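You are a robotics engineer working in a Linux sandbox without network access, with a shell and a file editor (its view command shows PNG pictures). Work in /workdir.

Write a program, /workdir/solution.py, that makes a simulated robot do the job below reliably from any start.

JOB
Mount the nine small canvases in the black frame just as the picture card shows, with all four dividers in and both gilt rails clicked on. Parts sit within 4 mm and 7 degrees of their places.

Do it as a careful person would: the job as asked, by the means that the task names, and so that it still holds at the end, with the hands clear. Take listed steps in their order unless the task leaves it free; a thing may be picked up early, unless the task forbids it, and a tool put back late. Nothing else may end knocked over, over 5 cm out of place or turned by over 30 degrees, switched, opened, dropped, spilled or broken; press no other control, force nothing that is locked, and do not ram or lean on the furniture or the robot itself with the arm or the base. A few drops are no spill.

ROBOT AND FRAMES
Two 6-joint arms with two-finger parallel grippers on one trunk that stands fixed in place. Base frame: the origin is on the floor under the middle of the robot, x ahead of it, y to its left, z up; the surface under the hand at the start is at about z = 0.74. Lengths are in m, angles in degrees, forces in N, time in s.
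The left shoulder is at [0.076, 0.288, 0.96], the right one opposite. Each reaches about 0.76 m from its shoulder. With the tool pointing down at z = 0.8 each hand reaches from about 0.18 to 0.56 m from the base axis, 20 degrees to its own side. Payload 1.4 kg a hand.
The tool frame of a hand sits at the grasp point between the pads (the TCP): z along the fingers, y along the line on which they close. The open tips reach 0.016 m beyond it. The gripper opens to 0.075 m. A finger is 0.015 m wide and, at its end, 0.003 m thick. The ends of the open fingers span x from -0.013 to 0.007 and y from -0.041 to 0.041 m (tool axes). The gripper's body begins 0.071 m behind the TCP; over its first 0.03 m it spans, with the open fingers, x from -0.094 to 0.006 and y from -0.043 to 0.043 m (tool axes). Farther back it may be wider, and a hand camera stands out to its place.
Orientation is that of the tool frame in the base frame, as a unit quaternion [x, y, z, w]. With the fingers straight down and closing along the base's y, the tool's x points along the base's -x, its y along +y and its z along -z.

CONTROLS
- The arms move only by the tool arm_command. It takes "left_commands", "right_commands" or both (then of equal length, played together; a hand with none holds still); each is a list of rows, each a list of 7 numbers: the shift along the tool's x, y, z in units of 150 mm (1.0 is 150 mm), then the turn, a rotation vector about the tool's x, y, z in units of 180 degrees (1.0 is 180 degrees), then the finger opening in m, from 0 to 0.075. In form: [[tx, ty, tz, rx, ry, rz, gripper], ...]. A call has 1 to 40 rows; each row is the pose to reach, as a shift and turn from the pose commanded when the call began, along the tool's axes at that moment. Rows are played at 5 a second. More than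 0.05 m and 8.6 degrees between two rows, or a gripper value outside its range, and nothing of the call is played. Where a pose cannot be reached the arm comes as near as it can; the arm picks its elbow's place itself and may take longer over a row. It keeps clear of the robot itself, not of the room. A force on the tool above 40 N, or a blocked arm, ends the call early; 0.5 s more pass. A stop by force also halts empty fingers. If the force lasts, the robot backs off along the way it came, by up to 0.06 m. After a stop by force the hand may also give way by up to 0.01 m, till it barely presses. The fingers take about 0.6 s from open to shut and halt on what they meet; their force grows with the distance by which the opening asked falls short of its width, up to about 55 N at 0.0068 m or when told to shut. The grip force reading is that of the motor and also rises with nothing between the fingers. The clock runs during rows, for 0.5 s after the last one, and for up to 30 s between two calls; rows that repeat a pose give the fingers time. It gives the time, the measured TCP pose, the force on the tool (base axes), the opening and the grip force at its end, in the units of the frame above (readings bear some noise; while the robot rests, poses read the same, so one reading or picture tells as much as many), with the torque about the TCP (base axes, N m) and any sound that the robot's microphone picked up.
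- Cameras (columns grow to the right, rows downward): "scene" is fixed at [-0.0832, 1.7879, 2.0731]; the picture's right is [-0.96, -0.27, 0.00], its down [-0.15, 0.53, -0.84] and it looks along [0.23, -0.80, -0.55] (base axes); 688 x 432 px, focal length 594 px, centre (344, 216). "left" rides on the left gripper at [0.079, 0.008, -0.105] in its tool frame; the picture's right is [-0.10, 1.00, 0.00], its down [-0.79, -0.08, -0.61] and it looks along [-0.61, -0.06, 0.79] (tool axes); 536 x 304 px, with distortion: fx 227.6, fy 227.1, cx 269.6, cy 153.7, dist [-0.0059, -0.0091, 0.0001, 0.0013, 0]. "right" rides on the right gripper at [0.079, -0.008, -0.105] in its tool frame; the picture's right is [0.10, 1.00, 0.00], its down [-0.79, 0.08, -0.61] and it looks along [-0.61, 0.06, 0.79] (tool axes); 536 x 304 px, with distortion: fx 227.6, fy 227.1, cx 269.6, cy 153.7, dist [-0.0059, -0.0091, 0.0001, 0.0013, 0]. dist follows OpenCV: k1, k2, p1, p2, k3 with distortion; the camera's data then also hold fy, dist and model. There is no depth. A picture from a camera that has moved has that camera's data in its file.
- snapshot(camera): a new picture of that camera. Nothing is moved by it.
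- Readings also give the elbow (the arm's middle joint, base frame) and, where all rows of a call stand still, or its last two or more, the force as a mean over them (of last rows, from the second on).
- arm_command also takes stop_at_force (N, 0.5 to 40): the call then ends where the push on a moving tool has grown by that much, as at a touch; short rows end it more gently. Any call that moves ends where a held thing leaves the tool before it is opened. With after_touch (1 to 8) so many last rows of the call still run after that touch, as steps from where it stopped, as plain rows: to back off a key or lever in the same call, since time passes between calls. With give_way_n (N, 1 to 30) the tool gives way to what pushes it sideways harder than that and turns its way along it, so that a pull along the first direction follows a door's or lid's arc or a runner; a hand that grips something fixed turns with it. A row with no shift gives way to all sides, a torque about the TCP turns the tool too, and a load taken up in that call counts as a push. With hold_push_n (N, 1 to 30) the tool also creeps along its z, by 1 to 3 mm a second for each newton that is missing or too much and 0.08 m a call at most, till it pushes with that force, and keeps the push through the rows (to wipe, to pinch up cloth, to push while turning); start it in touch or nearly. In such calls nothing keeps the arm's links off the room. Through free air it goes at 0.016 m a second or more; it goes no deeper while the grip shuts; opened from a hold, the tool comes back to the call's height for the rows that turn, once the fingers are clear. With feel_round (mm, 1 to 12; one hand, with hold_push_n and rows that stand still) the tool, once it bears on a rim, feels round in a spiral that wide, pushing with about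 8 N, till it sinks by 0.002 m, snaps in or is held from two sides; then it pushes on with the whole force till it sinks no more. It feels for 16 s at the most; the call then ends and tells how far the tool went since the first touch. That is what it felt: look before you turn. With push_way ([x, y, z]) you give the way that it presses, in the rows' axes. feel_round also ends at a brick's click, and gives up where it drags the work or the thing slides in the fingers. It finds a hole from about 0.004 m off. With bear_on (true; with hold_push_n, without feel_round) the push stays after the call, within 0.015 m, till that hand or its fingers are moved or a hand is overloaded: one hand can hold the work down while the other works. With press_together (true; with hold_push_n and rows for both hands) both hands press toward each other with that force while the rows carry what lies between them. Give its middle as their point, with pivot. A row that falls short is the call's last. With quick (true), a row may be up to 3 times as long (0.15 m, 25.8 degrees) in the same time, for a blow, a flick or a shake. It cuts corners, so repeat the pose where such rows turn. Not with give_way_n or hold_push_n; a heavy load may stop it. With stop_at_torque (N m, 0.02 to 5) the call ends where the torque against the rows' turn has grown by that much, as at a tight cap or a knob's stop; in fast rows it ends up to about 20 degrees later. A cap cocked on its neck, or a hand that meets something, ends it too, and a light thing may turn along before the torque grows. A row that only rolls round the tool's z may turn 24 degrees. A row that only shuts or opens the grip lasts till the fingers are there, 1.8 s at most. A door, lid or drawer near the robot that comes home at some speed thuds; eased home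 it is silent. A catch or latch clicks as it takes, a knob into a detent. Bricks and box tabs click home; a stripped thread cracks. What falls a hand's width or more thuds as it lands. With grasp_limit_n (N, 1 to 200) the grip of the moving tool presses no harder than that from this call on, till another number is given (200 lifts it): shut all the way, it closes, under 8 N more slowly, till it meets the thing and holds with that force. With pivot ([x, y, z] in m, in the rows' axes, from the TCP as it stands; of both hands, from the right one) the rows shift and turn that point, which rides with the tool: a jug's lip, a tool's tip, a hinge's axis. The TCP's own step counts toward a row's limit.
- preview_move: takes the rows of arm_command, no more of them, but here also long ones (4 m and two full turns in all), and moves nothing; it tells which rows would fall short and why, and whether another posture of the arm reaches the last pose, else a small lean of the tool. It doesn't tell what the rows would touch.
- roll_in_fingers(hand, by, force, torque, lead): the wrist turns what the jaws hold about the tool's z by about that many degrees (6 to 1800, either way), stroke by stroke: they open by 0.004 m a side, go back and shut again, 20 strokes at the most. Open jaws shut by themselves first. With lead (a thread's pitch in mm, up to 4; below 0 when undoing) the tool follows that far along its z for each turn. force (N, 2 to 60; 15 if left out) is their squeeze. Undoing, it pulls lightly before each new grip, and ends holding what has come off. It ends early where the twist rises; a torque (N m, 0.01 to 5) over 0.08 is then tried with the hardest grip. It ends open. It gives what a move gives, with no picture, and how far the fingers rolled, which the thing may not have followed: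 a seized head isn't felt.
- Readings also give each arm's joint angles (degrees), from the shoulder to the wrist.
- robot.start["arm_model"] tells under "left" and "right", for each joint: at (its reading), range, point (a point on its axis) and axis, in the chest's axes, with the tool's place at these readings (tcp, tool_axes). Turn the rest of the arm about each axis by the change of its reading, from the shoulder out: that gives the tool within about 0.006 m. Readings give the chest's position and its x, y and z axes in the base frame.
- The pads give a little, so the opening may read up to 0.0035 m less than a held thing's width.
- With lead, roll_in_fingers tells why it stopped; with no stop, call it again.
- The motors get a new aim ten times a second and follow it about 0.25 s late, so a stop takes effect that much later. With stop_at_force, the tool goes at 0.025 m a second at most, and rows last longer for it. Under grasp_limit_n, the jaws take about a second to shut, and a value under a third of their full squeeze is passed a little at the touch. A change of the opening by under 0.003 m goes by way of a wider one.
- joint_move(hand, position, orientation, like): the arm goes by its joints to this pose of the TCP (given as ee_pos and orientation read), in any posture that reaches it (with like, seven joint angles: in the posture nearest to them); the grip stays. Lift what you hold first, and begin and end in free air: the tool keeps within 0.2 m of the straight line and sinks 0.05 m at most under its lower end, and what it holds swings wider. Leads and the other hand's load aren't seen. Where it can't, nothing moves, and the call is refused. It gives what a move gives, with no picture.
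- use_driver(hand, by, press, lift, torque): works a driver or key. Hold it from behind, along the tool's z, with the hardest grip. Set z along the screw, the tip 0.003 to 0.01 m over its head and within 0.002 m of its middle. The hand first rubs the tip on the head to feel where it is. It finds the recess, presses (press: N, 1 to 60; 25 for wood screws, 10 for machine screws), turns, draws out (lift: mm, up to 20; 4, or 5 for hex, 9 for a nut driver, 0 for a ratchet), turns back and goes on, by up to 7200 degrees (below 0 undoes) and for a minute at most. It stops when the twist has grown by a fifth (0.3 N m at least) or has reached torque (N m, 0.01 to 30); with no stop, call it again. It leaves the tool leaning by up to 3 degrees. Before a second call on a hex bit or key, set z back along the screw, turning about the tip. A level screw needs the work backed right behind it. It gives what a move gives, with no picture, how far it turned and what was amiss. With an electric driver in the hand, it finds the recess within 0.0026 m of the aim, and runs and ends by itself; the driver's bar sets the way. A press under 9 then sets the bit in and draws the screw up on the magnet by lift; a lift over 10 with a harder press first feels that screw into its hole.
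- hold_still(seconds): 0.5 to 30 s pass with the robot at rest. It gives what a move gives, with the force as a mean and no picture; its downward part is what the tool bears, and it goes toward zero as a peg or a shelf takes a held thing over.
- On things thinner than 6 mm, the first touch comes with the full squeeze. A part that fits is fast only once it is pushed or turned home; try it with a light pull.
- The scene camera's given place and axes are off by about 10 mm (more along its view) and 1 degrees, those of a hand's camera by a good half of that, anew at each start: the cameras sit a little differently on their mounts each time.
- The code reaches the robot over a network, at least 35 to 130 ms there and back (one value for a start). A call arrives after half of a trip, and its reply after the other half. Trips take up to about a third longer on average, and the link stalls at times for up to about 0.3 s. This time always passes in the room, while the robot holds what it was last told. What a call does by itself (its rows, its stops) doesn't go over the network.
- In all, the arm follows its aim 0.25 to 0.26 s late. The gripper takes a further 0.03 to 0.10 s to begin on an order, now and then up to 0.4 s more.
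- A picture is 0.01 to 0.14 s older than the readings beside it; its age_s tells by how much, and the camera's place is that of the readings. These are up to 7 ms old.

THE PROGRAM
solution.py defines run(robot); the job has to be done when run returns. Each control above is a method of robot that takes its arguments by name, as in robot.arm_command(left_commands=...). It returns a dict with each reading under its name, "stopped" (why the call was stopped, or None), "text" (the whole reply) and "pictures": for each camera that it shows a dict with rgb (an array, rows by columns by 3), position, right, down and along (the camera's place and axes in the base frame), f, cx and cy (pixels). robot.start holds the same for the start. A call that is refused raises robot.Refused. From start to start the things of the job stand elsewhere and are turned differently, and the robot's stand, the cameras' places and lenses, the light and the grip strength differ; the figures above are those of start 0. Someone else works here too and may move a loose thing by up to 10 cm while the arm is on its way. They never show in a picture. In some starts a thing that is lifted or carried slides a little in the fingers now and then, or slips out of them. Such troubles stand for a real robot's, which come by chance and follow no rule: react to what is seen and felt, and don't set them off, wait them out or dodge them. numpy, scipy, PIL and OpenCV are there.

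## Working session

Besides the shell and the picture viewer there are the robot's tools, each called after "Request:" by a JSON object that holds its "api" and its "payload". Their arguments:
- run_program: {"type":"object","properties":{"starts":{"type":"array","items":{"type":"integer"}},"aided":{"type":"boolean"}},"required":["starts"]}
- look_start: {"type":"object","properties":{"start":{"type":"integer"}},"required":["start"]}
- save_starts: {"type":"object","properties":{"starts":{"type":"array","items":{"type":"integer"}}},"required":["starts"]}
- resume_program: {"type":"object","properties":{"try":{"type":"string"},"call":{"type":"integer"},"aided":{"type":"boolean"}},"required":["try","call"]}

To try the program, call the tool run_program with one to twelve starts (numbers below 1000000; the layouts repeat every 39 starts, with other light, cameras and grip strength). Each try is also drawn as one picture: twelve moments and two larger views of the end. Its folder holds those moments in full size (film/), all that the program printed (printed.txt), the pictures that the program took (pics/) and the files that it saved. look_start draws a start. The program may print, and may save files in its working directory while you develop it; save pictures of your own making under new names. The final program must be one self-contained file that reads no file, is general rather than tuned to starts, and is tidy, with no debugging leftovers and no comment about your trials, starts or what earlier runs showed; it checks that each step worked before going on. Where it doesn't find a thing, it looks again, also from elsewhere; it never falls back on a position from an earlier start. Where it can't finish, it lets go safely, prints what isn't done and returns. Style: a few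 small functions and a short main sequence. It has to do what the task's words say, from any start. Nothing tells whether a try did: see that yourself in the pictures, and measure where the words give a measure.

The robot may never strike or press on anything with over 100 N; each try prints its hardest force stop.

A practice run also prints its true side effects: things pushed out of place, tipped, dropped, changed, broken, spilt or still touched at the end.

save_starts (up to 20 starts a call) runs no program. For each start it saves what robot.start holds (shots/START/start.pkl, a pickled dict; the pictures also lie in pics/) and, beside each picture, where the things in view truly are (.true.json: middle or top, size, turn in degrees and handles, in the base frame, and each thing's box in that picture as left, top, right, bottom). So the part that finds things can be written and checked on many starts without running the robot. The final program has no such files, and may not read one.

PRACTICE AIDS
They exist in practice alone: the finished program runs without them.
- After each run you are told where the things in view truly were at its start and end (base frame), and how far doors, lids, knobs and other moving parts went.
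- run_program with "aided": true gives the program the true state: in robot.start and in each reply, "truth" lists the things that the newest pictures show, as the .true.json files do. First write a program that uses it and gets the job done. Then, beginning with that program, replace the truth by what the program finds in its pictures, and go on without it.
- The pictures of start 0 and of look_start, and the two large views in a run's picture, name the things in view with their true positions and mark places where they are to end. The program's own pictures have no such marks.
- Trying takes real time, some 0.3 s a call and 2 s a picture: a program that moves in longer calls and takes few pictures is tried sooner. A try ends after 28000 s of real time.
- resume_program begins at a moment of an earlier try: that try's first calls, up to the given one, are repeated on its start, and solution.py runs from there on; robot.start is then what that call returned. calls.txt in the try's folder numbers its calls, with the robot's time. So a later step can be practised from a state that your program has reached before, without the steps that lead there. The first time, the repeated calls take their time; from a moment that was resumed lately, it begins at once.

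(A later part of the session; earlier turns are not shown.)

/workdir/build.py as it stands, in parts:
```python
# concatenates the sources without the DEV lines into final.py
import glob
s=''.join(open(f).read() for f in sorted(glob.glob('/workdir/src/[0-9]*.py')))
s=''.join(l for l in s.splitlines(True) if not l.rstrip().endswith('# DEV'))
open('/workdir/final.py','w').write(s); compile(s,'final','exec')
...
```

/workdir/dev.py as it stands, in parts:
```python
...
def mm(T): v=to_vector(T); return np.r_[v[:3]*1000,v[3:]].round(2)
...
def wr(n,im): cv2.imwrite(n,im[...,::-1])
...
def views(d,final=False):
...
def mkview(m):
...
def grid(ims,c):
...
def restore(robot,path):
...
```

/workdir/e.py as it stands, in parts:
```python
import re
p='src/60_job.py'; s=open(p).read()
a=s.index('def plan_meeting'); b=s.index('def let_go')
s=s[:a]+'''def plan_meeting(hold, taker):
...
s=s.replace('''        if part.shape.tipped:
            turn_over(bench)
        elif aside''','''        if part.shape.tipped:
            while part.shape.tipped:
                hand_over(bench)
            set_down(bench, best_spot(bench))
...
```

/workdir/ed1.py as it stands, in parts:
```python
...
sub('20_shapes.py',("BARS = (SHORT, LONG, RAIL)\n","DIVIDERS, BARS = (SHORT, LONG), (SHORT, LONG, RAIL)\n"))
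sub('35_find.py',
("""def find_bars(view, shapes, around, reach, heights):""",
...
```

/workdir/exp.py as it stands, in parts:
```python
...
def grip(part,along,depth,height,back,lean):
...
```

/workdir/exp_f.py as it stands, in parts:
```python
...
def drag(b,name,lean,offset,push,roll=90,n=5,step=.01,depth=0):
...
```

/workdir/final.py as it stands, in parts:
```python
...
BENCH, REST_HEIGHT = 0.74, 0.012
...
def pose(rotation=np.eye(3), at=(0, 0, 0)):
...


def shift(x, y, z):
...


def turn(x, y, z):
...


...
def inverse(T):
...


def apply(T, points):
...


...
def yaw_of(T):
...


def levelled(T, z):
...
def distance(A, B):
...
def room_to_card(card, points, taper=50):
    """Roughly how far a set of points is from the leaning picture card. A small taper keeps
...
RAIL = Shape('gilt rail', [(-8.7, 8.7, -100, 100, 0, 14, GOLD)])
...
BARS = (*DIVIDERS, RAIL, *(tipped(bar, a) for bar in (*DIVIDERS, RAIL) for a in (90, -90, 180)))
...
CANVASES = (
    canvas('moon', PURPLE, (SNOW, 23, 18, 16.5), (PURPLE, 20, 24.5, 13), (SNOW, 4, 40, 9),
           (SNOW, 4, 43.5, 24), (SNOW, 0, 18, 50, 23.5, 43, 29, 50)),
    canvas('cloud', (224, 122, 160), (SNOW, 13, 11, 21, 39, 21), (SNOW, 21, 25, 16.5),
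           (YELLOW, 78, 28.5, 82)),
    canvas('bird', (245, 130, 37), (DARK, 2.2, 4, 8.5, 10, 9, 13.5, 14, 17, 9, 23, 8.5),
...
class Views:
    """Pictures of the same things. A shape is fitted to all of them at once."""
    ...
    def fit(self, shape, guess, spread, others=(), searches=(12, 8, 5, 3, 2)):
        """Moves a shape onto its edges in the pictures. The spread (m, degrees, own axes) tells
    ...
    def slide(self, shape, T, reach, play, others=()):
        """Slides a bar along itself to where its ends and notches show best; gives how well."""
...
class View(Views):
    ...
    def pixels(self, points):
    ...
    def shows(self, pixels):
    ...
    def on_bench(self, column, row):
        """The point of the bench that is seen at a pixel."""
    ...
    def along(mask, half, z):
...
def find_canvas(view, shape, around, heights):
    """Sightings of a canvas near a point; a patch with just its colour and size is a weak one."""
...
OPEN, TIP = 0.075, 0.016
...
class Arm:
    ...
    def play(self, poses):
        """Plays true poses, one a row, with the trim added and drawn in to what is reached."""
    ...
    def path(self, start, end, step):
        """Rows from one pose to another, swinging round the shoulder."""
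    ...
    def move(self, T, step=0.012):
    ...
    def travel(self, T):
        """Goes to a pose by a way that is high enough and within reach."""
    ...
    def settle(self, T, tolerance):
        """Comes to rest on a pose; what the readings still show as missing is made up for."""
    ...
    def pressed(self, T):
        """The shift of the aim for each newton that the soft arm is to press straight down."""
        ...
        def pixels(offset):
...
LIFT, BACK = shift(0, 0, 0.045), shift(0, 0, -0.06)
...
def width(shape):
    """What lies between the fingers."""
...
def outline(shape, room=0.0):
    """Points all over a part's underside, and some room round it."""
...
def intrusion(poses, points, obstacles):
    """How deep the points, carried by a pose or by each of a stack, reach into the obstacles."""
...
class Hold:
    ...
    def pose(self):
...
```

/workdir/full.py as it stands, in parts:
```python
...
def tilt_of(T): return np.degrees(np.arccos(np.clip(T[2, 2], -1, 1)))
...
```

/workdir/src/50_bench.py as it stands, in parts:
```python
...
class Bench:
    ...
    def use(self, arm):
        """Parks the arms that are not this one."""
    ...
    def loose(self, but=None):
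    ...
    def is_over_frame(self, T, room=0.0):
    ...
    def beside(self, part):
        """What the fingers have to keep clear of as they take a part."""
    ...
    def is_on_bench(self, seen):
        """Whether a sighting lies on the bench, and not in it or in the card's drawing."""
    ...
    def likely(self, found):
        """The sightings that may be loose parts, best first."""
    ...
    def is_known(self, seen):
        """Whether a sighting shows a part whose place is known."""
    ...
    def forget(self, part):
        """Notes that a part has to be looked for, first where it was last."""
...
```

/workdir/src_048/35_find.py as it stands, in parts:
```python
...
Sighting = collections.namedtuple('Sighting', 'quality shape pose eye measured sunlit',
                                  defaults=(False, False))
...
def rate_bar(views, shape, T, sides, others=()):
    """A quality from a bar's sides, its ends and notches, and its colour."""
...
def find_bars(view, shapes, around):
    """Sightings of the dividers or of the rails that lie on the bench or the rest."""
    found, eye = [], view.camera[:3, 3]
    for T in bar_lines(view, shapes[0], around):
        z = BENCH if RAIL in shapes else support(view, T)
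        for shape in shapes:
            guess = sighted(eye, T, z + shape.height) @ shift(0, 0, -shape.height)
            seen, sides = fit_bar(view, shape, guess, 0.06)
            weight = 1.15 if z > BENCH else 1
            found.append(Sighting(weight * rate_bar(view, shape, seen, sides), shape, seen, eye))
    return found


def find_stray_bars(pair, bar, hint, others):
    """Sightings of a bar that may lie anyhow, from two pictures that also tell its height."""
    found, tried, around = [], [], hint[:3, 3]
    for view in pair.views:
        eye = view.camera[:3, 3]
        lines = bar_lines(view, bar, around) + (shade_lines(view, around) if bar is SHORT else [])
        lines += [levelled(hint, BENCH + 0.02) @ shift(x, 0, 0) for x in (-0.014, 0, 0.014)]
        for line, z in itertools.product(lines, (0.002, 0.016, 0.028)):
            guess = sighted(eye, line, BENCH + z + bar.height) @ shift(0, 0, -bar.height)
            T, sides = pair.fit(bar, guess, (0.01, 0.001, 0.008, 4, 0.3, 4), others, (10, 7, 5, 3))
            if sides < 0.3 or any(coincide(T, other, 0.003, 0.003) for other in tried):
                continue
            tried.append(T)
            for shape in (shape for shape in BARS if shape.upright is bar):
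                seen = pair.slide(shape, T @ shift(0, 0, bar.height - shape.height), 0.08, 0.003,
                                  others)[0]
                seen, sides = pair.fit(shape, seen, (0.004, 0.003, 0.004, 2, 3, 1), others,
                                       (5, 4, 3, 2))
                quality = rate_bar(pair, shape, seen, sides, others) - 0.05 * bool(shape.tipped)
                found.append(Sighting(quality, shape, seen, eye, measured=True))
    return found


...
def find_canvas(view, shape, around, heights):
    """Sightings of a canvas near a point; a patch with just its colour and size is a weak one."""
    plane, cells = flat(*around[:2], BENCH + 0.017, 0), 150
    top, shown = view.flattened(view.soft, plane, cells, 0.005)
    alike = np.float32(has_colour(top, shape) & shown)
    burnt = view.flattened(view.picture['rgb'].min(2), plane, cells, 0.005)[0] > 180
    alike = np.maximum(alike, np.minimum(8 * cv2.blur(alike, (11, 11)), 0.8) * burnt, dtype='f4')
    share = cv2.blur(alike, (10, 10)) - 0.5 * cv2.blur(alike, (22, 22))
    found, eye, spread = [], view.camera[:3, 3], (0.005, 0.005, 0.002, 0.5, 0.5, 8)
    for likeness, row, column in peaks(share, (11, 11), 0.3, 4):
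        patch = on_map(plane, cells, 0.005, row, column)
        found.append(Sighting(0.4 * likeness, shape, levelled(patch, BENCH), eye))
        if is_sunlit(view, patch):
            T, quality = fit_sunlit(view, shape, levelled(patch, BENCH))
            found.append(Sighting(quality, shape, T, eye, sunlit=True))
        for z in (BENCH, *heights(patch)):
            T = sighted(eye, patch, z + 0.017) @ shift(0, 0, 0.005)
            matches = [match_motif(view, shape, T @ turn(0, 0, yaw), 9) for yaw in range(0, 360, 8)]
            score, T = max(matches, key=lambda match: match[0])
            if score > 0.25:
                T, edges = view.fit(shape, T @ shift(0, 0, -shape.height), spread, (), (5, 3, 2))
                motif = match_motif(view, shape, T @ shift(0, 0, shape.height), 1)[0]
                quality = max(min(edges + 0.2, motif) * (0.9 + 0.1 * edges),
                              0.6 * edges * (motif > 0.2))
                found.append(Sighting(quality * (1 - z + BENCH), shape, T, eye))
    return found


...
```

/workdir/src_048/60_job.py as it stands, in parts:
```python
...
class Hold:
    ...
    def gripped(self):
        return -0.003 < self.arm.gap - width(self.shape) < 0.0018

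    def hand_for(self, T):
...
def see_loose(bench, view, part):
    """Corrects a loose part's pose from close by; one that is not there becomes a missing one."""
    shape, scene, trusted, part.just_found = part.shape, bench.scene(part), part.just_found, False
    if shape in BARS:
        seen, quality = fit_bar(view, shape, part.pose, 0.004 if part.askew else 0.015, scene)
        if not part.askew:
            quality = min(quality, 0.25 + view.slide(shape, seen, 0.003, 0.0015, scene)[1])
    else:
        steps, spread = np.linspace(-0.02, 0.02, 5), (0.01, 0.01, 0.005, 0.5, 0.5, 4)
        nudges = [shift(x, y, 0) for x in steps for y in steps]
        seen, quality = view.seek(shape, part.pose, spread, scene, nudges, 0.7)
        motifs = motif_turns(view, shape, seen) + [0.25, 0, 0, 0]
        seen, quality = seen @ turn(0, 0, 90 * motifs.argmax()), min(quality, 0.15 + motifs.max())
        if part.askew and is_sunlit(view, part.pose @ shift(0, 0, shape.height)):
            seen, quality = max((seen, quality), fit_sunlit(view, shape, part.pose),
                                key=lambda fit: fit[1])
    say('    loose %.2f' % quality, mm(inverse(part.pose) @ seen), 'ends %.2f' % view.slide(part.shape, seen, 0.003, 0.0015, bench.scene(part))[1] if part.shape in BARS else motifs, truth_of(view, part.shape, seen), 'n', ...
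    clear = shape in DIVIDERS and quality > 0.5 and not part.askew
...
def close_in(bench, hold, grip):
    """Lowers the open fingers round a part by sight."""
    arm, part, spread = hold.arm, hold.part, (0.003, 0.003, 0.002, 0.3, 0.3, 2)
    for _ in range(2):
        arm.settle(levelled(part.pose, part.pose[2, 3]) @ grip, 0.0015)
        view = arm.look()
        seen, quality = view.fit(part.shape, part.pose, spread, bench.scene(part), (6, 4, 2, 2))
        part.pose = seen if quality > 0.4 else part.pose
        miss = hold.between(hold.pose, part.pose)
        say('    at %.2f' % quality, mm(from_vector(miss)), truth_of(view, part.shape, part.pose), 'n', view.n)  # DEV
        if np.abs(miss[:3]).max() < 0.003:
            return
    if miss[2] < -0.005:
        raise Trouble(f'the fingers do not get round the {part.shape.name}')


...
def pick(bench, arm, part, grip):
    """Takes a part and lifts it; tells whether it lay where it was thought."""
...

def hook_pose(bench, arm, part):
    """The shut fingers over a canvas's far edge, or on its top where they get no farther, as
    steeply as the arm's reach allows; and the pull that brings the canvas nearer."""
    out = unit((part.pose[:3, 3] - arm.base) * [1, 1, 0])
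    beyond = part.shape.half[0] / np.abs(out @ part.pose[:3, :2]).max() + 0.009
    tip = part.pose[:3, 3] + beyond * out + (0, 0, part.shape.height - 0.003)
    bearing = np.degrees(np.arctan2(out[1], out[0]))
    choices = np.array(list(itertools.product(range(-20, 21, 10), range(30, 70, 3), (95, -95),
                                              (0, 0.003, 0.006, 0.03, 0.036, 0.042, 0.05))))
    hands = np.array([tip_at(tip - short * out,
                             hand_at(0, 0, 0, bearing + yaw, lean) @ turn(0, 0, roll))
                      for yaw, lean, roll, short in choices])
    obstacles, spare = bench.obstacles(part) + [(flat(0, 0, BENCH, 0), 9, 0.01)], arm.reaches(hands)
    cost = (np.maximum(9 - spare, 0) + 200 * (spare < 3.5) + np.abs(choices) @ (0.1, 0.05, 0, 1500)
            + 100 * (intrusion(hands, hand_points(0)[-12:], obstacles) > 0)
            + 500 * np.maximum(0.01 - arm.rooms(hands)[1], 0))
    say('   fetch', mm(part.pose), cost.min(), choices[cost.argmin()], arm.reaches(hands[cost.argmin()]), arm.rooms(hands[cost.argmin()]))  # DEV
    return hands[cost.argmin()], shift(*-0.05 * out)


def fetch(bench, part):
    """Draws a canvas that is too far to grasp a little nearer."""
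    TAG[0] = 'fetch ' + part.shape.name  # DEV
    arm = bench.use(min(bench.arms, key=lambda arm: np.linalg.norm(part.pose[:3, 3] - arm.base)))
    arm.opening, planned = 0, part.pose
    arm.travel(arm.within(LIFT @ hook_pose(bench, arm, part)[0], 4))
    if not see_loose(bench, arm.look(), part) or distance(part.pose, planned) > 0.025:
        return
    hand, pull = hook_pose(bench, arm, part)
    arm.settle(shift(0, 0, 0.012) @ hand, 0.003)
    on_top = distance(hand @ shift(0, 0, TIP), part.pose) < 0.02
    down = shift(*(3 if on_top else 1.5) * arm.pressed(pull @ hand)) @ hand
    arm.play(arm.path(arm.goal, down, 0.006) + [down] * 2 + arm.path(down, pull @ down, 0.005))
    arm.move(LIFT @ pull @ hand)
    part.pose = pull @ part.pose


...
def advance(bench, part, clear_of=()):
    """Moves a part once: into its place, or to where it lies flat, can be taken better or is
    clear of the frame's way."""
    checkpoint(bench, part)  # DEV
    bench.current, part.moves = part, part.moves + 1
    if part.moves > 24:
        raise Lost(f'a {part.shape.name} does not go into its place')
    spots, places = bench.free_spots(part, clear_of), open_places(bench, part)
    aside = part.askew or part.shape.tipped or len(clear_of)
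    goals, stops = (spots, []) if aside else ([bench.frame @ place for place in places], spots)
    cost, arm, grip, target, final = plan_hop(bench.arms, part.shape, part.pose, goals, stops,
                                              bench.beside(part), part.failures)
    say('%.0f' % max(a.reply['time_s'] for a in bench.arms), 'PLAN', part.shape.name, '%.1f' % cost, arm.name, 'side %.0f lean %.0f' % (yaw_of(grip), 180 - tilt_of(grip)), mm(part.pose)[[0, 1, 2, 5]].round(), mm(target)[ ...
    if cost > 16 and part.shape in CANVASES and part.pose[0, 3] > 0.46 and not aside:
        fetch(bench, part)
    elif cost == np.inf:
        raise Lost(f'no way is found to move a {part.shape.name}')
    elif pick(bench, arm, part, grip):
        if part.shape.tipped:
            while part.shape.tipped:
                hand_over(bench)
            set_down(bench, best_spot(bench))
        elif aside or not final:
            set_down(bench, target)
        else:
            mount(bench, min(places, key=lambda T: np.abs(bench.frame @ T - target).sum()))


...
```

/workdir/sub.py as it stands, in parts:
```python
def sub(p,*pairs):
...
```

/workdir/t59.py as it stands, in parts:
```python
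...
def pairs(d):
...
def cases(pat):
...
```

```bash
cd /workdir; cat > t64.py <<'EOF'
exec(open('dev.py').read())
say=lambda *a:0
d='runs/050_start14'; V=views(d); b=restore(None,sorted(glob.glob(d+'/state_*.pkl'),key=lambda f:int(f.split('_')[-1][:-4]))[-1])
p=[p for p in b.parts if p.shape is CANVASES[0]][0]; p.pose=None; c=np.array([.476,-.021,.778]); ims=[]
for m in V[141:175]:
    v=mkview(m)
    if not v.shows(v.pixels(c)[None]).any(): continue
    f=[x for x in find_canvas(v,p.shape,v.on_bench(268,90),b.heights_at) if x.quality>.3]
    print(m['n'],[('%.2f'%x.quality,int(x.sunlit),(x.pose[:3,3]*1000).round().tolist(),round(yaw_of(x.pose)),bool(b.is_on_bench(x)),b.is_known(x),'%.3f'%room_to_card(b.left.card,np.linspace(x.eye,x.pose[:3,3],40))) for x in f])
    ims.append(v.picture['rgb'])
    if len(ims)==4: break
print(mm(b.left.card))
V=views('runs/050_start9'); ims+=[mkview(V[k]).picture['rgb'] for k in (162,163,164,165,166)]
wr('v/a.png',grid(ims,3))
EOF
python3 t64.py
```

```text
143 [('0.31', 0, [478.0, -24.0, 740.0], 0, True, False, '0.243'), ('0.38', 0, [473.0, -11.0, 740.0], -89, True, False, '0.247'), ('0.39', 0, [476.0, -16.0, 746.0], -90, True, False, '0.247'), ('0.37', 0, [477.0, -29.0, 755.0], -90, True, False, '0.251')]
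144 [('0.31', 0, [475.0, -22.0, 740.0], 0, True, False, '0.245'), ('0.48', 0, [487.0, -18.0, 741.0], -93, True, False, '0.235'), ('0.49', 0, [478.0, -20.0, 746.0], -90, True, False, '0.245'), ('0.37', 0, [471.0, -22.0, 758.0], -90, True, False, '0.257')]
146 [('0.32', 0, [483.0, -14.0, 740.0], 0, True, False, '0.238'), ('0.57', 0, [484.0, -19.0, 740.0], -95, True, False, '0.237'), ('0.57', 0, [479.0, -21.0, 746.0], -90, True, False, '0.245'), ('0.45', 0, [474.0, -24.0, 756.0], -90, True, False, '0.254'), ('0.32', 0, [468.0, -27.0, 768.0], -90, True, False, '0.265')]
147 [('0.32', 0, [476.0, -27.0, 740.0], 0, True, False, '0.244'), ('0.54', 0, [479.0, -15.0, 740.0], -103, True, False, '0.242'), ('0.54', 0, [476.0, -20.0, 746.0], -103, True, False, '0.247'), ('0.50', 0, [472.0, -28.0, 756.0], -103, True, False, '0.256'), ('0.39', 0, [468.0, -42.0, 770.0], -89, True, False, '0.266')]
[838.  89. 740.   0.   0. -90.]
```

View /workdir/v/a.png

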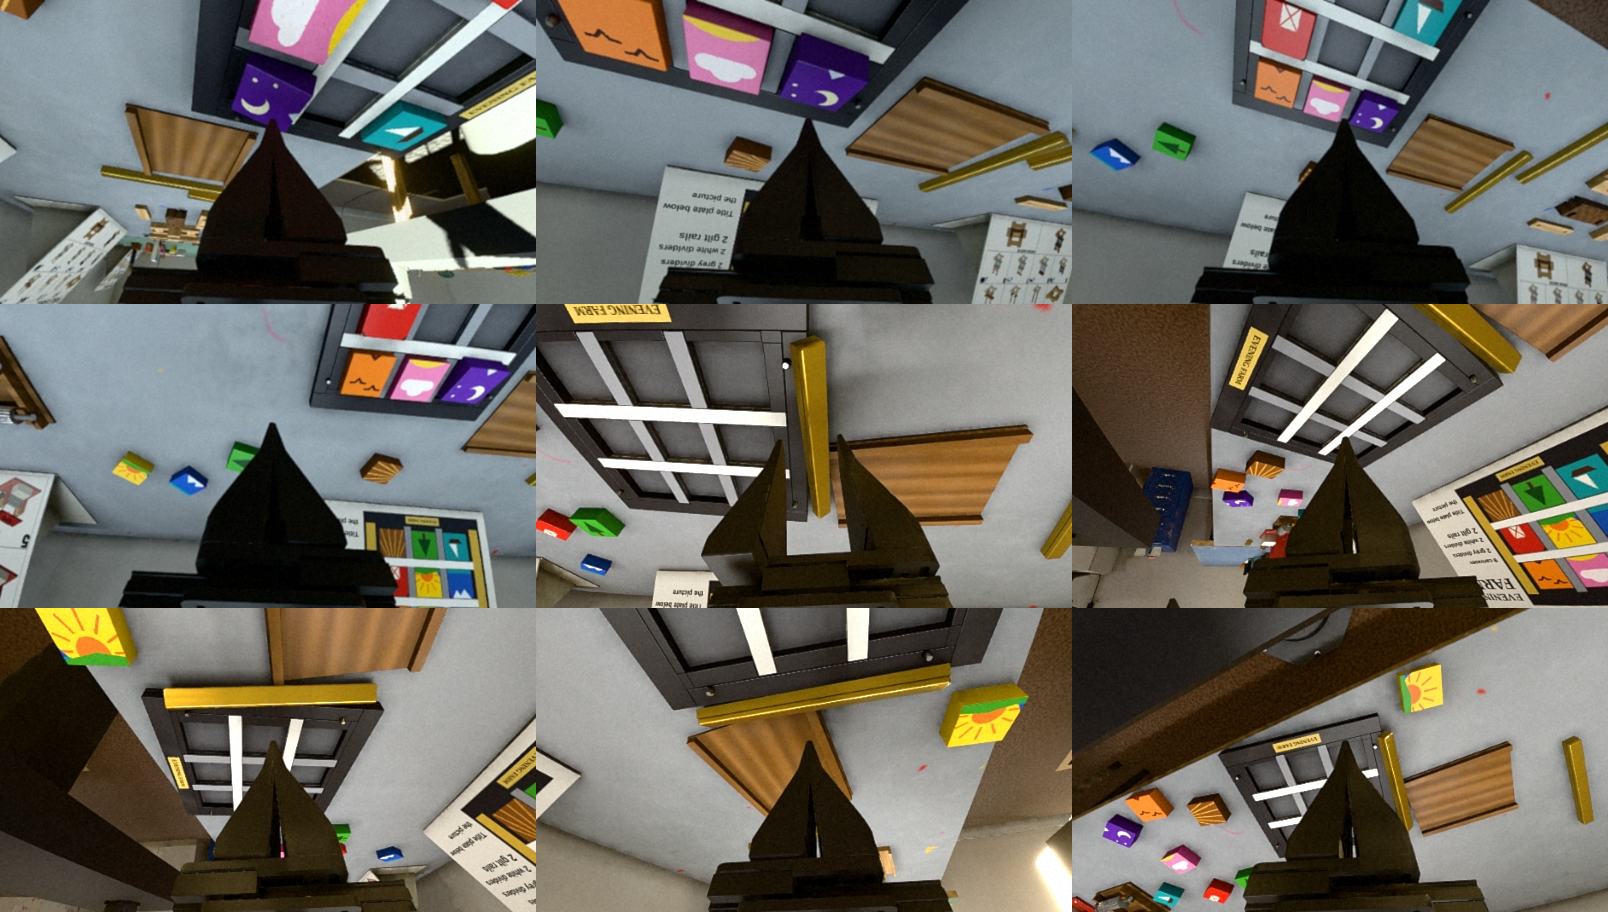

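```bash
cd /workdir; python3 - <<'EOF'
from sub import sub
sub('35_find.py',
('''    found, eye, spread = [], view.camera[:3, 3], (0.005, 0.005, 0.002, 0.5, 0.5, 8)
''','''    found, eye = [], view.camera[:3, 3]
'''),
('''                T, edges = view.fit(shape, T @ shift(0, 0, -shape.height), spread, (), (5, 3, 2))
''','''                tilt, searches = (0.5, (5, 3, 2)) if z == BENCH else (10, (7, 7, 5, 4, 3, 2))
                T, edges = view.fit(shape, T @ shift(0, 0, -shape.height),
                                    (0.005, 0.005, 0.002, tilt, tilt, 8), (), searches)
'''),
('''            for shape in (shape for shape in BARS if shape.upright is bar):
                seen = pair.slide(shape, T @ shift(0, 0, bar.height - shape.height), 0.08, 0.003,
                                  others)[0]
                seen, sides = pair.fit(shape, seen, (0.004, 0.003, 0.004, 2, 3, 1), others,
                                       (5, 4, 3, 2))
                quality = rate_bar(pair, shape, seen, sides, others) - 0.05 * bool(shape.tipped)
                found.append(Sighting(quality, shape, seen, eye, measured=True))
''','''            ways = [(shape, 0) for shape in BARS if shape.upright is bar] + [(bar, 35), (bar, -35)]
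            for shape, roll in ways:
                seen = (T @ shift(0, 0, bar.height - shape.height / 2) @ turn(0, roll, 0)
                        @ shift(0, 0, -shape.height / 2))
                seen, sides = pair.fit(shape, pair.slide(shape, seen, 0.08, 0.003, others)[0],
                                       (0.004, 0.003, 0.004, 2, 3, 1), others, (5, 4, 3, 2))
                quality = rate_bar(pair, shape, seen, sides, others)
                found.append(Sighting(quality - 0.05 * bool(shape.tipped or roll), shape, seen,
                                      eye, measured=True))
'''))
EOF
python3 t64.py | cut -c1-420 & cat > t65.py <<'EOF'
from t59 import *
for d,b,bar,t,T,vs in cases('050_start9'):
    if bar is not RAIL: continue
    V=views(d); c=np.array(t['centre'])
    for p in [p for p in pairs(d) if p['n'][0]>120 and distance(p['T'],T)<.04][:3]:
        others=[(b.body,b.frame)]+[(q.shape,q.pose) for q in b.loose() if distance(q.pose,T)<.2]
        f=b.likely(find_stray_bars(Views(*[mkview(V[k]) for k in p['n']]),bar,p['T'],others))
        print(p['n'],[('%.2f'%s.quality,s.shape.tipped,(apply(inverse(s.pose),c)*1000-[0,0,500*s.shape.height]).round().tolist(),round(tilt_of(s.pose))) for s in f[:3]])
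EOF
python3 t65.py; wait
```

```text
143 [('0.31', 0, [478.0, -24.0, 740.0], 0, True, False, '0.243'), ('0.38', 0, [473.0, -11.0, 740.0], -89, True, False, '0.247'), ('0.36', 0, [469.0, -17.0, 747.0], -90, True, False, '0.253'), ('0.36', 0, [477.0, -30.0, 756.0], -90, True, False, '0.251')]
144 [('0.31', 0, [475.0, -22.0, 740.0], 0, True, False, '0.245'), ('0.48', 0, [487.0, -18.0, 741.0], -93, True, False, '0.235'), ('0.69', 0, [474.0, -20.0, 748.0], -91, True, False, '0.250'), ('0.69', 0, [469.0, -22.0, 757.0], -91, True, False, '0.258')]
146 [('0.32', 0, [483.0, -14.0, 740.0], 0, True, False, '0.238'), ('0.57', 0, [484.0, -19.0, 740.0], -95, True, False, '0.237'), ('0.77', 0, [476.0, -21.0, 747.0], -90, True, False, '0.247'), ('0.65', 0, [472.0, -24.0, 757.0], -90, True, False, '0.256'), ('0.47', 0, [467.0, -27.0, 768.0], -90, True, False, '0.266')]
147 [('0.32', 0, [476.0, -27.0, 740.0], 0, True, False, '0.244'), ('0.54', 0, [479.0, -15.0, 740.0], -103, True, False, '0.242'), ('0.75', 0, [473.0, -19.0, 745.0], -90, True, False, '0.250'), ('0.43', 0, [474.0, -26.0, 757.0], -106, True, False, '0.254'), ('0.58', 0, [467.0, -40.0, 770.0], -90, True, False, '0.267')]
[838.  89. 740.   0.   0. -90.]
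[122, 123] [('0.71', 0, [-4.0, -1.0, 2.0], 33), ('0.36', 0, [-3.0, 2.0, 9.0], 6), ('0.36', 0, [-7.0, 0.0, 1.0], 9)]
[160, 161] [('0.71', 0, [-3.0, -0.0, 2.0], 33), ('0.35', 0, [1.0, -0.0, 5.0], 27), ('0.35', 0, [-7.0, -1.0, 0.0], 7)]
[164, 165] [('0.73', 0, [-3.0, -1.0, 3.0], 36), ('0.35', 0, [-6.0, 0.0, 1.0], 10), ('0.34', 90, [2.0, 3.0, 11.0], 8)]
```

```bash
cd /workdir; python3 - <<'EOF'
from sub import sub
sub('60_job.py',
('''        return -0.003 < self.arm.gap - width(self.shape) < 0.0018
''','''        return -0.003 < self.arm.gap - width(self.shape) < (0.0055 if self.part.askew else 0.0018)
'''),
('''    if miss[2] < -0.005:
        raise''','''    if miss[2] < -0.005:
        part.misses += 1
        raise'''),
('''        steps, spread = np.linspace(-0.02, 0.02, 5), (0.01, 0.01, 0.005, 0.5, 0.5, 4)
''','''        steps, tilt = np.linspace(-0.02, 0.02, 5), 4 if part.askew else 0.5
        spread = (0.01, 0.01, 0.005, tilt, tilt, 4)
'''),
('''def hook_pose(''','''def drag(arm, hand, pull, push):
    """Presses the shut fingers down at a pose and draws them along."""
    arm.settle(shift(0, 0, 0.012) @ hand, 0.003)
    down = shift(*push * arm.pressed(pull @ hand)) @ hand
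    arm.play(arm.path(arm.goal, down, 0.006) + [down] * 2 + arm.path(down, pull @ down, 0.005))
    arm.move(LIFT @ pull @ hand)


def draw_clear(bench, arm, part, grip):
    """Draws a part that the fingers do not get round away from its neighbours, by its top."""
    TAG[0] = 'draw clear'  # DEV
    bench.use(arm).opening, part.misses = 0, 0
    lying = levelled(part.pose, part.pose[2, 3])
    ends = lying @ [shift(x, y, 0) for x, y in ((0.025, 0), (-0.025, 0), (0, 0.05), (0, -0.05))]
    end = ends[intrusion(ends, outline(part.shape, 0.012), bench.beside(part)).argmin()]
    hand = lying @ shift(*-grip[:2, 3], 0.008) @ grip
    say('   draw clear', mm(lying), mm(end))  # DEV
    arm.travel(LIFT @ hand)
    drag(arm, hand, end @ inverse(lying), 3)
    part.pose = end
    bench.forget(part)


def hook_pose('''),
('''    arm.settle(shift(0, 0, 0.012) @ hand, 0.003)
    on_top = distance(hand @ shift(0, 0, TIP), part.pose) < 0.02
    down = shift(*(3 if on_top else 1.5) * arm.pressed(pull @ hand)) @ hand
    arm.play(arm.path(arm.goal, down, 0.006) + [down] * 2 + arm.path(down, pull @ down, 0.005))
    arm.move(LIFT @ pull @ hand)
''','''    on_top = distance(hand @ shift(0, 0, TIP), part.pose) < 0.02
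    drag(arm, hand, pull, 3 if on_top else 1.5)
'''),
('''    elif pick(bench, arm, part, grip):
''','''    elif part.misses > 1 + 2 * part.askew and not bench.is_over_frame(part.pose):
        draw_clear(bench, arm, part, grip)
    elif pick(bench, arm, part, grip):
'''))
EOF
python3 build.py; grep -A1 CHECKP runs/050_start16/log.txt | grep -B1 "PLAN white" | head -12 | cut -c1-100; grep -A1 CHECKP runs/050_start14/log.txt | tail -2;  grep -A1 CHECKP runs/050_start9/log.txt | tail -2
```

```text
2247 lines; longest 100 over 100: 0
CHECKPOINT 225 white divider
521 PLAN white divider 0.0 left side 90 lean 0 [478. 205. 752. -91.] [356.  -0. 747. 178.] True 
--
CHECKPOINT 246 white divider
555 PLAN white divider 8.9 left side -90 lean 0 [469. 151. 739.  70.] [356.  -1. 746.  -2.] True 
--
CHECKPOINT 260 white divider
600 PLAN white divider 9.1 left side -90 lean 8 [468. 151. 738.  70.] [356.  -1. 746.  -2.] True 
--
CHECKPOINT 274 white divider
635 PLAN white divider 8.0 left side -90 lean 0 [467. 150. 739.  70.] [356.  -1. 746.  -2.] True 
--
CHECKPOINT 403 moon canvas
1009 PLAN moon canvas 2.1 right side 90 lean 10 [ 492. -463.  736. -136.] [476. -20. 747. -89.] True 
CHECKPOINT 456 gilt rail
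1033 PLAN gilt rail 4.3 left side -90 lean 8 [414. 109. 743.  84.] [336. 260. 740.   5.] False askew
```

```bash
cd /workdir && ls && ls runs | tail -20 && python3 build.py && python3 lint.py; wc -l final.py solution.py; diff <(cat src_048/*.py) <(cat src/*.py) | head -300
```

```text
V.pkl
__pycache__
bars.npy
bench_div.pkl
build.py
chk1.pkl
chk2.pkl
data.py
dev.py
e.py
ed1.py
ed2.py
ed3.py
edges.py
exp.py
exp_div.py
exp_drop.py
exp_f.py
exp_f2.py
exp_ins.py
exp_res.py
exp_s.py
exp_s.txt
final.py
full.py
full_033.py
geo.py
kin.py
lab.py
lg.sh
lib_dev.py
lint.py
moved.py
o1.txt
o2.txt
pics
pv.py
runs
shots
solution.py
src
src_022
src_023
src_026
src_033
src_036
src_037
src_038
src_039
src_043
src_044
src_045
src_047
src_048
start0
sub.py
t1.py
t10.py
t11.py
t12.py
t13.py
t14.py
t15.py
t16.py
t17.py
t18.py
t19.py
t2.py
t20.py
t21.py
t22.py
t23.py
t24.py
t25.py
t26.py
t27.py
t28.py
t29.py
t3.py
t30.py
t31.py
t32.py
t33.py
t34.py
t35.py
t36.py
t37.py
t38.py
t39.py
t4.py
t40.py
t41.py
t42.py
t43.py
t44.py
t45.py
t46.py
t47.py
t48.py
t49.py
t5.py
t50.py
t51.py
t52.py
t53.py
t54.py
t55.py
t56.py
t57.py
t58.py
t59.py
t6.py
t60.py
t61.py
t62.py
t63.py
t64.py
t65.py
t7.py
t8.py
t9.py
tex.pkl
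true.pkl
trunkfit.pkl
trunkxy.pkl
v
047_start144
047_start145
047_start146
047_start147
047_start148
047_start149
047_start150
047_start159
050_start10
050_start12
050_start14
050_start143
050_start16
050_start2
050_start22
050_start220
050_start221
050_start229
050_start25
050_start9
2247 lines; longest 100 over 100: 0
undefined a top
undefined b top
undefined k top
undefined shape top
undefined T top
undefined box top
undefined row top
undefined column top
undefined x top
undefined y top
undefined d top
undefined side top
undefined z top
undefined choice top
unused local T boxes_at
unused local image find_edges
unused local line find_edges
unused local along find_edges
unused local others fit
unused local shape slide
unused local others slide
unused local pixel edges
unused local guess fit_sunlit
unused local side fit_sunlit
unused local mask genexpr
unused local marks find_card
unused local ys best
unused local views read_card
unused local card read_card
unused local patch find_glare
unused local q pressed
unused local moved errors
unused local point grips
unused local opening hand_points
unused local y outline
unused local but loose
unused local eyes lambda
unused local station read_card
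unused local T lambda
unused local heights detect
unused local wanted unknown
unused local arm genexpr
unused local others look_round
unused local arms search
unused local kind see_loose
unused local bench opening_for
unused local hand opening_for
unused local end plan_meeting
unused local tip hook_pose
unused local bearing hook_pose
unused local x way_for_frame
unused local y way_for_frame
unused local way slide_frame
unused local rim stroke
unused local pivot stroke
unused local seat jog
unused local give insert
unused local yaws open_places
unused local taken open_places
long insert 28
unused def run
unused global run
  2247 final.py
  2221 solution.py
  4468 total
697,703c697,705
<             for shape in (shape for shape in BARS if shape.upright is bar):
<                 seen = pair.slide(shape, T @ shift(0, 0, bar.height - shape.height), 0.08, 0.003,
<                                   others)[0]
<                 seen, sides = pair.fit(shape, seen, (0.004, 0.003, 0.004, 2, 3, 1), others,
<                                        (5, 4, 3, 2))
<                 quality = rate_bar(pair, shape, seen, sides, others) - 0.05 * bool(shape.tipped)
<                 found.append(Sighting(quality, shape, seen, eye, measured=True))
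---
>             ways = [(shape, 0) for shape in BARS if shape.upright is bar] + [(bar, 35), (bar, -35)]
>             for shape, roll in ways:
>                 seen = (T @ shift(0, 0, bar.height - shape.height / 2) @ turn(0, roll, 0)
>                         @ shift(0, 0, -shape.height / 2))
>                 seen, sides = pair.fit(shape, pair.slide(shape, seen, 0.08, 0.003, others)[0],
>                                        (0.004, 0.003, 0.004, 2, 3, 1), others, (5, 4, 3, 2))
>                 quality = rate_bar(pair, shape, seen, sides, others)
>                 found.append(Sighting(quality - 0.05 * bool(shape.tipped or roll), shape, seen,
>                                       eye, measured=True))
782c784
<     found, eye, spread = [], view.camera[:3, 3], (0.005, 0.005, 0.002, 0.5, 0.5, 8)
---
>     found, eye = [], view.camera[:3, 3]
794c796,798
<                 T, edges = view.fit(shape, T @ shift(0, 0, -shape.height), spread, (), (5, 3, 2))
---
>                 tilt, searches = (0.5, (5, 3, 2)) if z == BENCH else (10, (7, 7, 5, 4, 3, 2))
>                 T, edges = view.fit(shape, T @ shift(0, 0, -shape.height),
>                                     (0.005, 0.005, 0.002, tilt, tilt, 8), (), searches)
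1651c1655
<         return -0.003 < self.arm.gap - width(self.shape) < 0.0018
---
>         return -0.003 < self.arm.gap - width(self.shape) < (0.0055 if self.part.askew else 0.0018)
1713c1717,1718
<         steps, spread = np.linspace(-0.02, 0.02, 5), (0.01, 0.01, 0.005, 0.5, 0.5, 4)
---
>         steps, tilt = np.linspace(-0.02, 0.02, 5), 4 if part.askew else 0.5
>         spread = (0.01, 0.01, 0.005, tilt, tilt, 4)
1748a1754
>         part.misses += 1
1907a1914,1936
> def drag(arm, hand, pull, push):
>     """Presses the shut fingers down at a pose and draws them along."""
>     arm.settle(shift(0, 0, 0.012) @ hand, 0.003)
>     down = shift(*push * arm.pressed(pull @ hand)) @ hand
>     arm.play(arm.path(arm.goal, down, 0.006) + [down] * 2 + arm.path(down, pull @ down, 0.005))
>     arm.move(LIFT @ pull @ hand)
> 
> 
> def draw_clear(bench, arm, part, grip):
>     """Draws a part that the fingers do not get round away from its neighbours, by its top."""
>     TAG[0] = 'draw clear'  # DEV
>     bench.use(arm).opening, part.misses = 0, 0
>     lying = levelled(part.pose, part.pose[2, 3])
>     ends = lying @ [shift(x, y, 0) for x, y in ((0.025, 0), (-0.025, 0), (0, 0.05), (0, -0.05))]
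>     end = ends[intrusion(ends, outline(part.shape, 0.012), bench.beside(part)).argmin()]
>     hand = lying @ shift(*-grip[:2, 3], 0.008) @ grip
>     say('   draw clear', mm(lying), mm(end))  # DEV
>     arm.travel(LIFT @ hand)
>     drag(arm, hand, end @ inverse(lying), 3)
>     part.pose = end
>     bench.forget(part)
> 
> 
1937d1965
<     arm.settle(shift(0, 0, 0.012) @ hand, 0.003)
1939,1941c1967
<     down = shift(*(3 if on_top else 1.5) * arm.pressed(pull @ hand)) @ hand
<     arm.play(arm.path(arm.goal, down, 0.006) + [down] * 2 + arm.path(down, pull @ down, 0.005))
<     arm.move(LIFT @ pull @ hand)
---
>     drag(arm, hand, pull, 3 if on_top else 1.5)
2193a2220,2221
>     elif part.misses > 1 + 2 * part.askew and not bench.is_over_frame(part.pose):
>         draw_clear(bench, arm, part, grip)
```

```bash
cd /workdir && cat dev.py | head -40; ls runs/050_start16/ | head -40; cat build.py; grep -n "" runs/050_start16/calls.txt | sed -n 240,265p | cut -c1-200
```

```text
# dev harness: loads the sources, adds logging
import glob,pickle,time,os,sys,json
for _f in sorted(glob.glob('/workdir/src/[0-9]*.py')): exec(compile(open(_f).read(),_f,'exec'))
np.set_printoptions(suppress=True,linewidth=200,precision=2)
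def tilt_of(T): return np.degrees(np.arccos(np.clip(T[2, 2], -1, 1)))
def mm(T): v=to_vector(T); return np.r_[v[:3]*1000,v[3:]].round(2)
def say(*a):
    with open('log.txt','a') as f: print(*a,file=f)
def draw(view,items,K=2,gam=0.6):
    im=cv2.resize((255*np.clip(view.rgb/255.,0,1)**gam).astype(np.uint8),None,fx=K,fy=K,interpolation=cv2.INTER_CUBIC)
    for i,(s,T) in enumerate(items):
        P,n,c=view.edges(s,T,items[:i]+items[i+1:])
        if len(P)==0: continue
        uv=view.pixels(apply(T,P)); off,st=find_edges(view.sharp,uv,n,c,2)
        for u,o,w in zip(uv,off,st):
            cv2.circle(im,tuple(np.round(((u+.5)*K-.5)*8).astype(int)),6,(0,255,0) if abs(o)<1 and w>10 else (255,0,0),-1,cv2.LINE_AA,3)
    return im
def wr(n,im): cv2.imwrite(n,im[...,::-1])
def things(arm):
    return arm.robot.snapshot(camera=arm.name)['truth']
def tpose(t): return flat(t['centre'][0],t['centre'][1],t['foot_top_z'][0],t['yaw'])
_VIEWS=[]; TAG=['']
def _look(self):
    r=self.robot.snapshot(camera=self.name); p=r['pictures'][self.name]; self.listen(r)
    if r.get('heard'): say('   HEARD in snapshot',r['heard'])
    with open('views.pkl','ab') as f: pickle.dump(dict(n=len(_VIEWS),arm=self.name,p={k:v for k,v in p.items() if k!='rgb'},base=self.base,reading=self.reading,offsets=self.offsets,mount=self.mount,gap=self.gap,truth=r.get('truth'),tag=TAG[0],time=self.reply['time_s']),f)
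    _VIEWS.append(1); v=View(p,self.hand,self.mount,self.gap); v.n=len(_VIEWS)-1; v.truth=r.get('truth'); return v
Arm.look=_look
def views(d,final=False):
    out=[]; fs=[f for f in sorted(glob.glob(d+'/pics/*.png'),key=lambda f:int(f.split('/')[-1].split('_')[0])) if int(f.split('/')[-1].split('_')[0])>0]
    with open(d+'/views.pkl','rb') as f:
        while True:
            try: out.append(pickle.load(f))
            except EOFError: break
    last={m['arm']:m for m in out}
    for m,f in zip(out,fs[len(fs)-len(out):] if len(fs)>len(out) else fs):
        m['file']=f
        if final: m.update({k:v for k,v in last[m['arm']].items() if k in('offsets','mount','base')})
    return out
def mkview(m):
calls.txt
film
film.png
log.txt
pairs.pkl
pics
printed.txt
solution.py
state_134.pkl
state_155.pkl
state_170.pkl
state_187.pkl
state_202.pkl
state_225.pkl
state_246.pkl
state_260.pkl
state_274.pkl
state_288.pkl
state_302.pkl
state_316.pkl
state_330.pkl
state_344.pkl
state_358.pkl
state_372.pkl
state_386.pkl
state_400.pkl
state_414.pkl
state_428.pkl
state_442.pkl
state_456.pkl
state_470.pkl
state_502.pkl
state_529.pkl
state_549.pkl
state_562.pkl
state_575.pkl
state_588.pkl
state_601.pkl
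state_614.pkl
state_627.pkl
# concatenates the sources without the DEV lines into final.py
import glob
s=''.join(open(f).read() for f in sorted(glob.glob('/workdir/src/[0-9]*.py')))
s=''.join(l for l in s.splitlines(True) if not l.rstrip().endswith('# DEV'))
open('/workdir/final.py','w').write(s); compile(s,'final','exec')
print(len(s.splitlines()),'lines; longest',max(map(len,s.splitlines())),'over 100:',sum(len(l)>100 for l in s.splitlines()))
full=''.join(open(f).read() for f in sorted(glob.glob('/workdir/src/[0-9]*.py')))
dev=''.join(l for l in open('/workdir/dev.py') if not l.startswith('for _f in'))
open('/workdir/full.py','w').write(full+'\n\n'+dev)
240:240 543.5 s arm_command
241:241 546.4 s arm_command
242:242 546.6 s snapshot
243:243 549.5 s arm_command
244:244 549.6 s snapshot
245:245 555.3 s arm_command
246:246 555.5 s snapshot
247:247 566.9 s arm_command
248:248 567.0 s snapshot
249:249 569.0 s arm_command
250:250 574.0 s arm_command
251:251 577.3 s arm_command
252:252 580.5 s arm_command
253:253 583.8 s arm_command
254:254 583.9 s snapshot
255:255 588.0 s arm_command
256:256 591.3 s arm_command
257:257 594.5 s arm_command
258:258 597.8 s arm_command
259:259 598.0 s snapshot
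260:260 600.2 s arm_command
261:261 601.7 s arm_command
262:262 601.8 s snapshot
263:263 603.7 s arm_command
264:264 608.8 s arm_command
265:265 612.0 s arm_command
```

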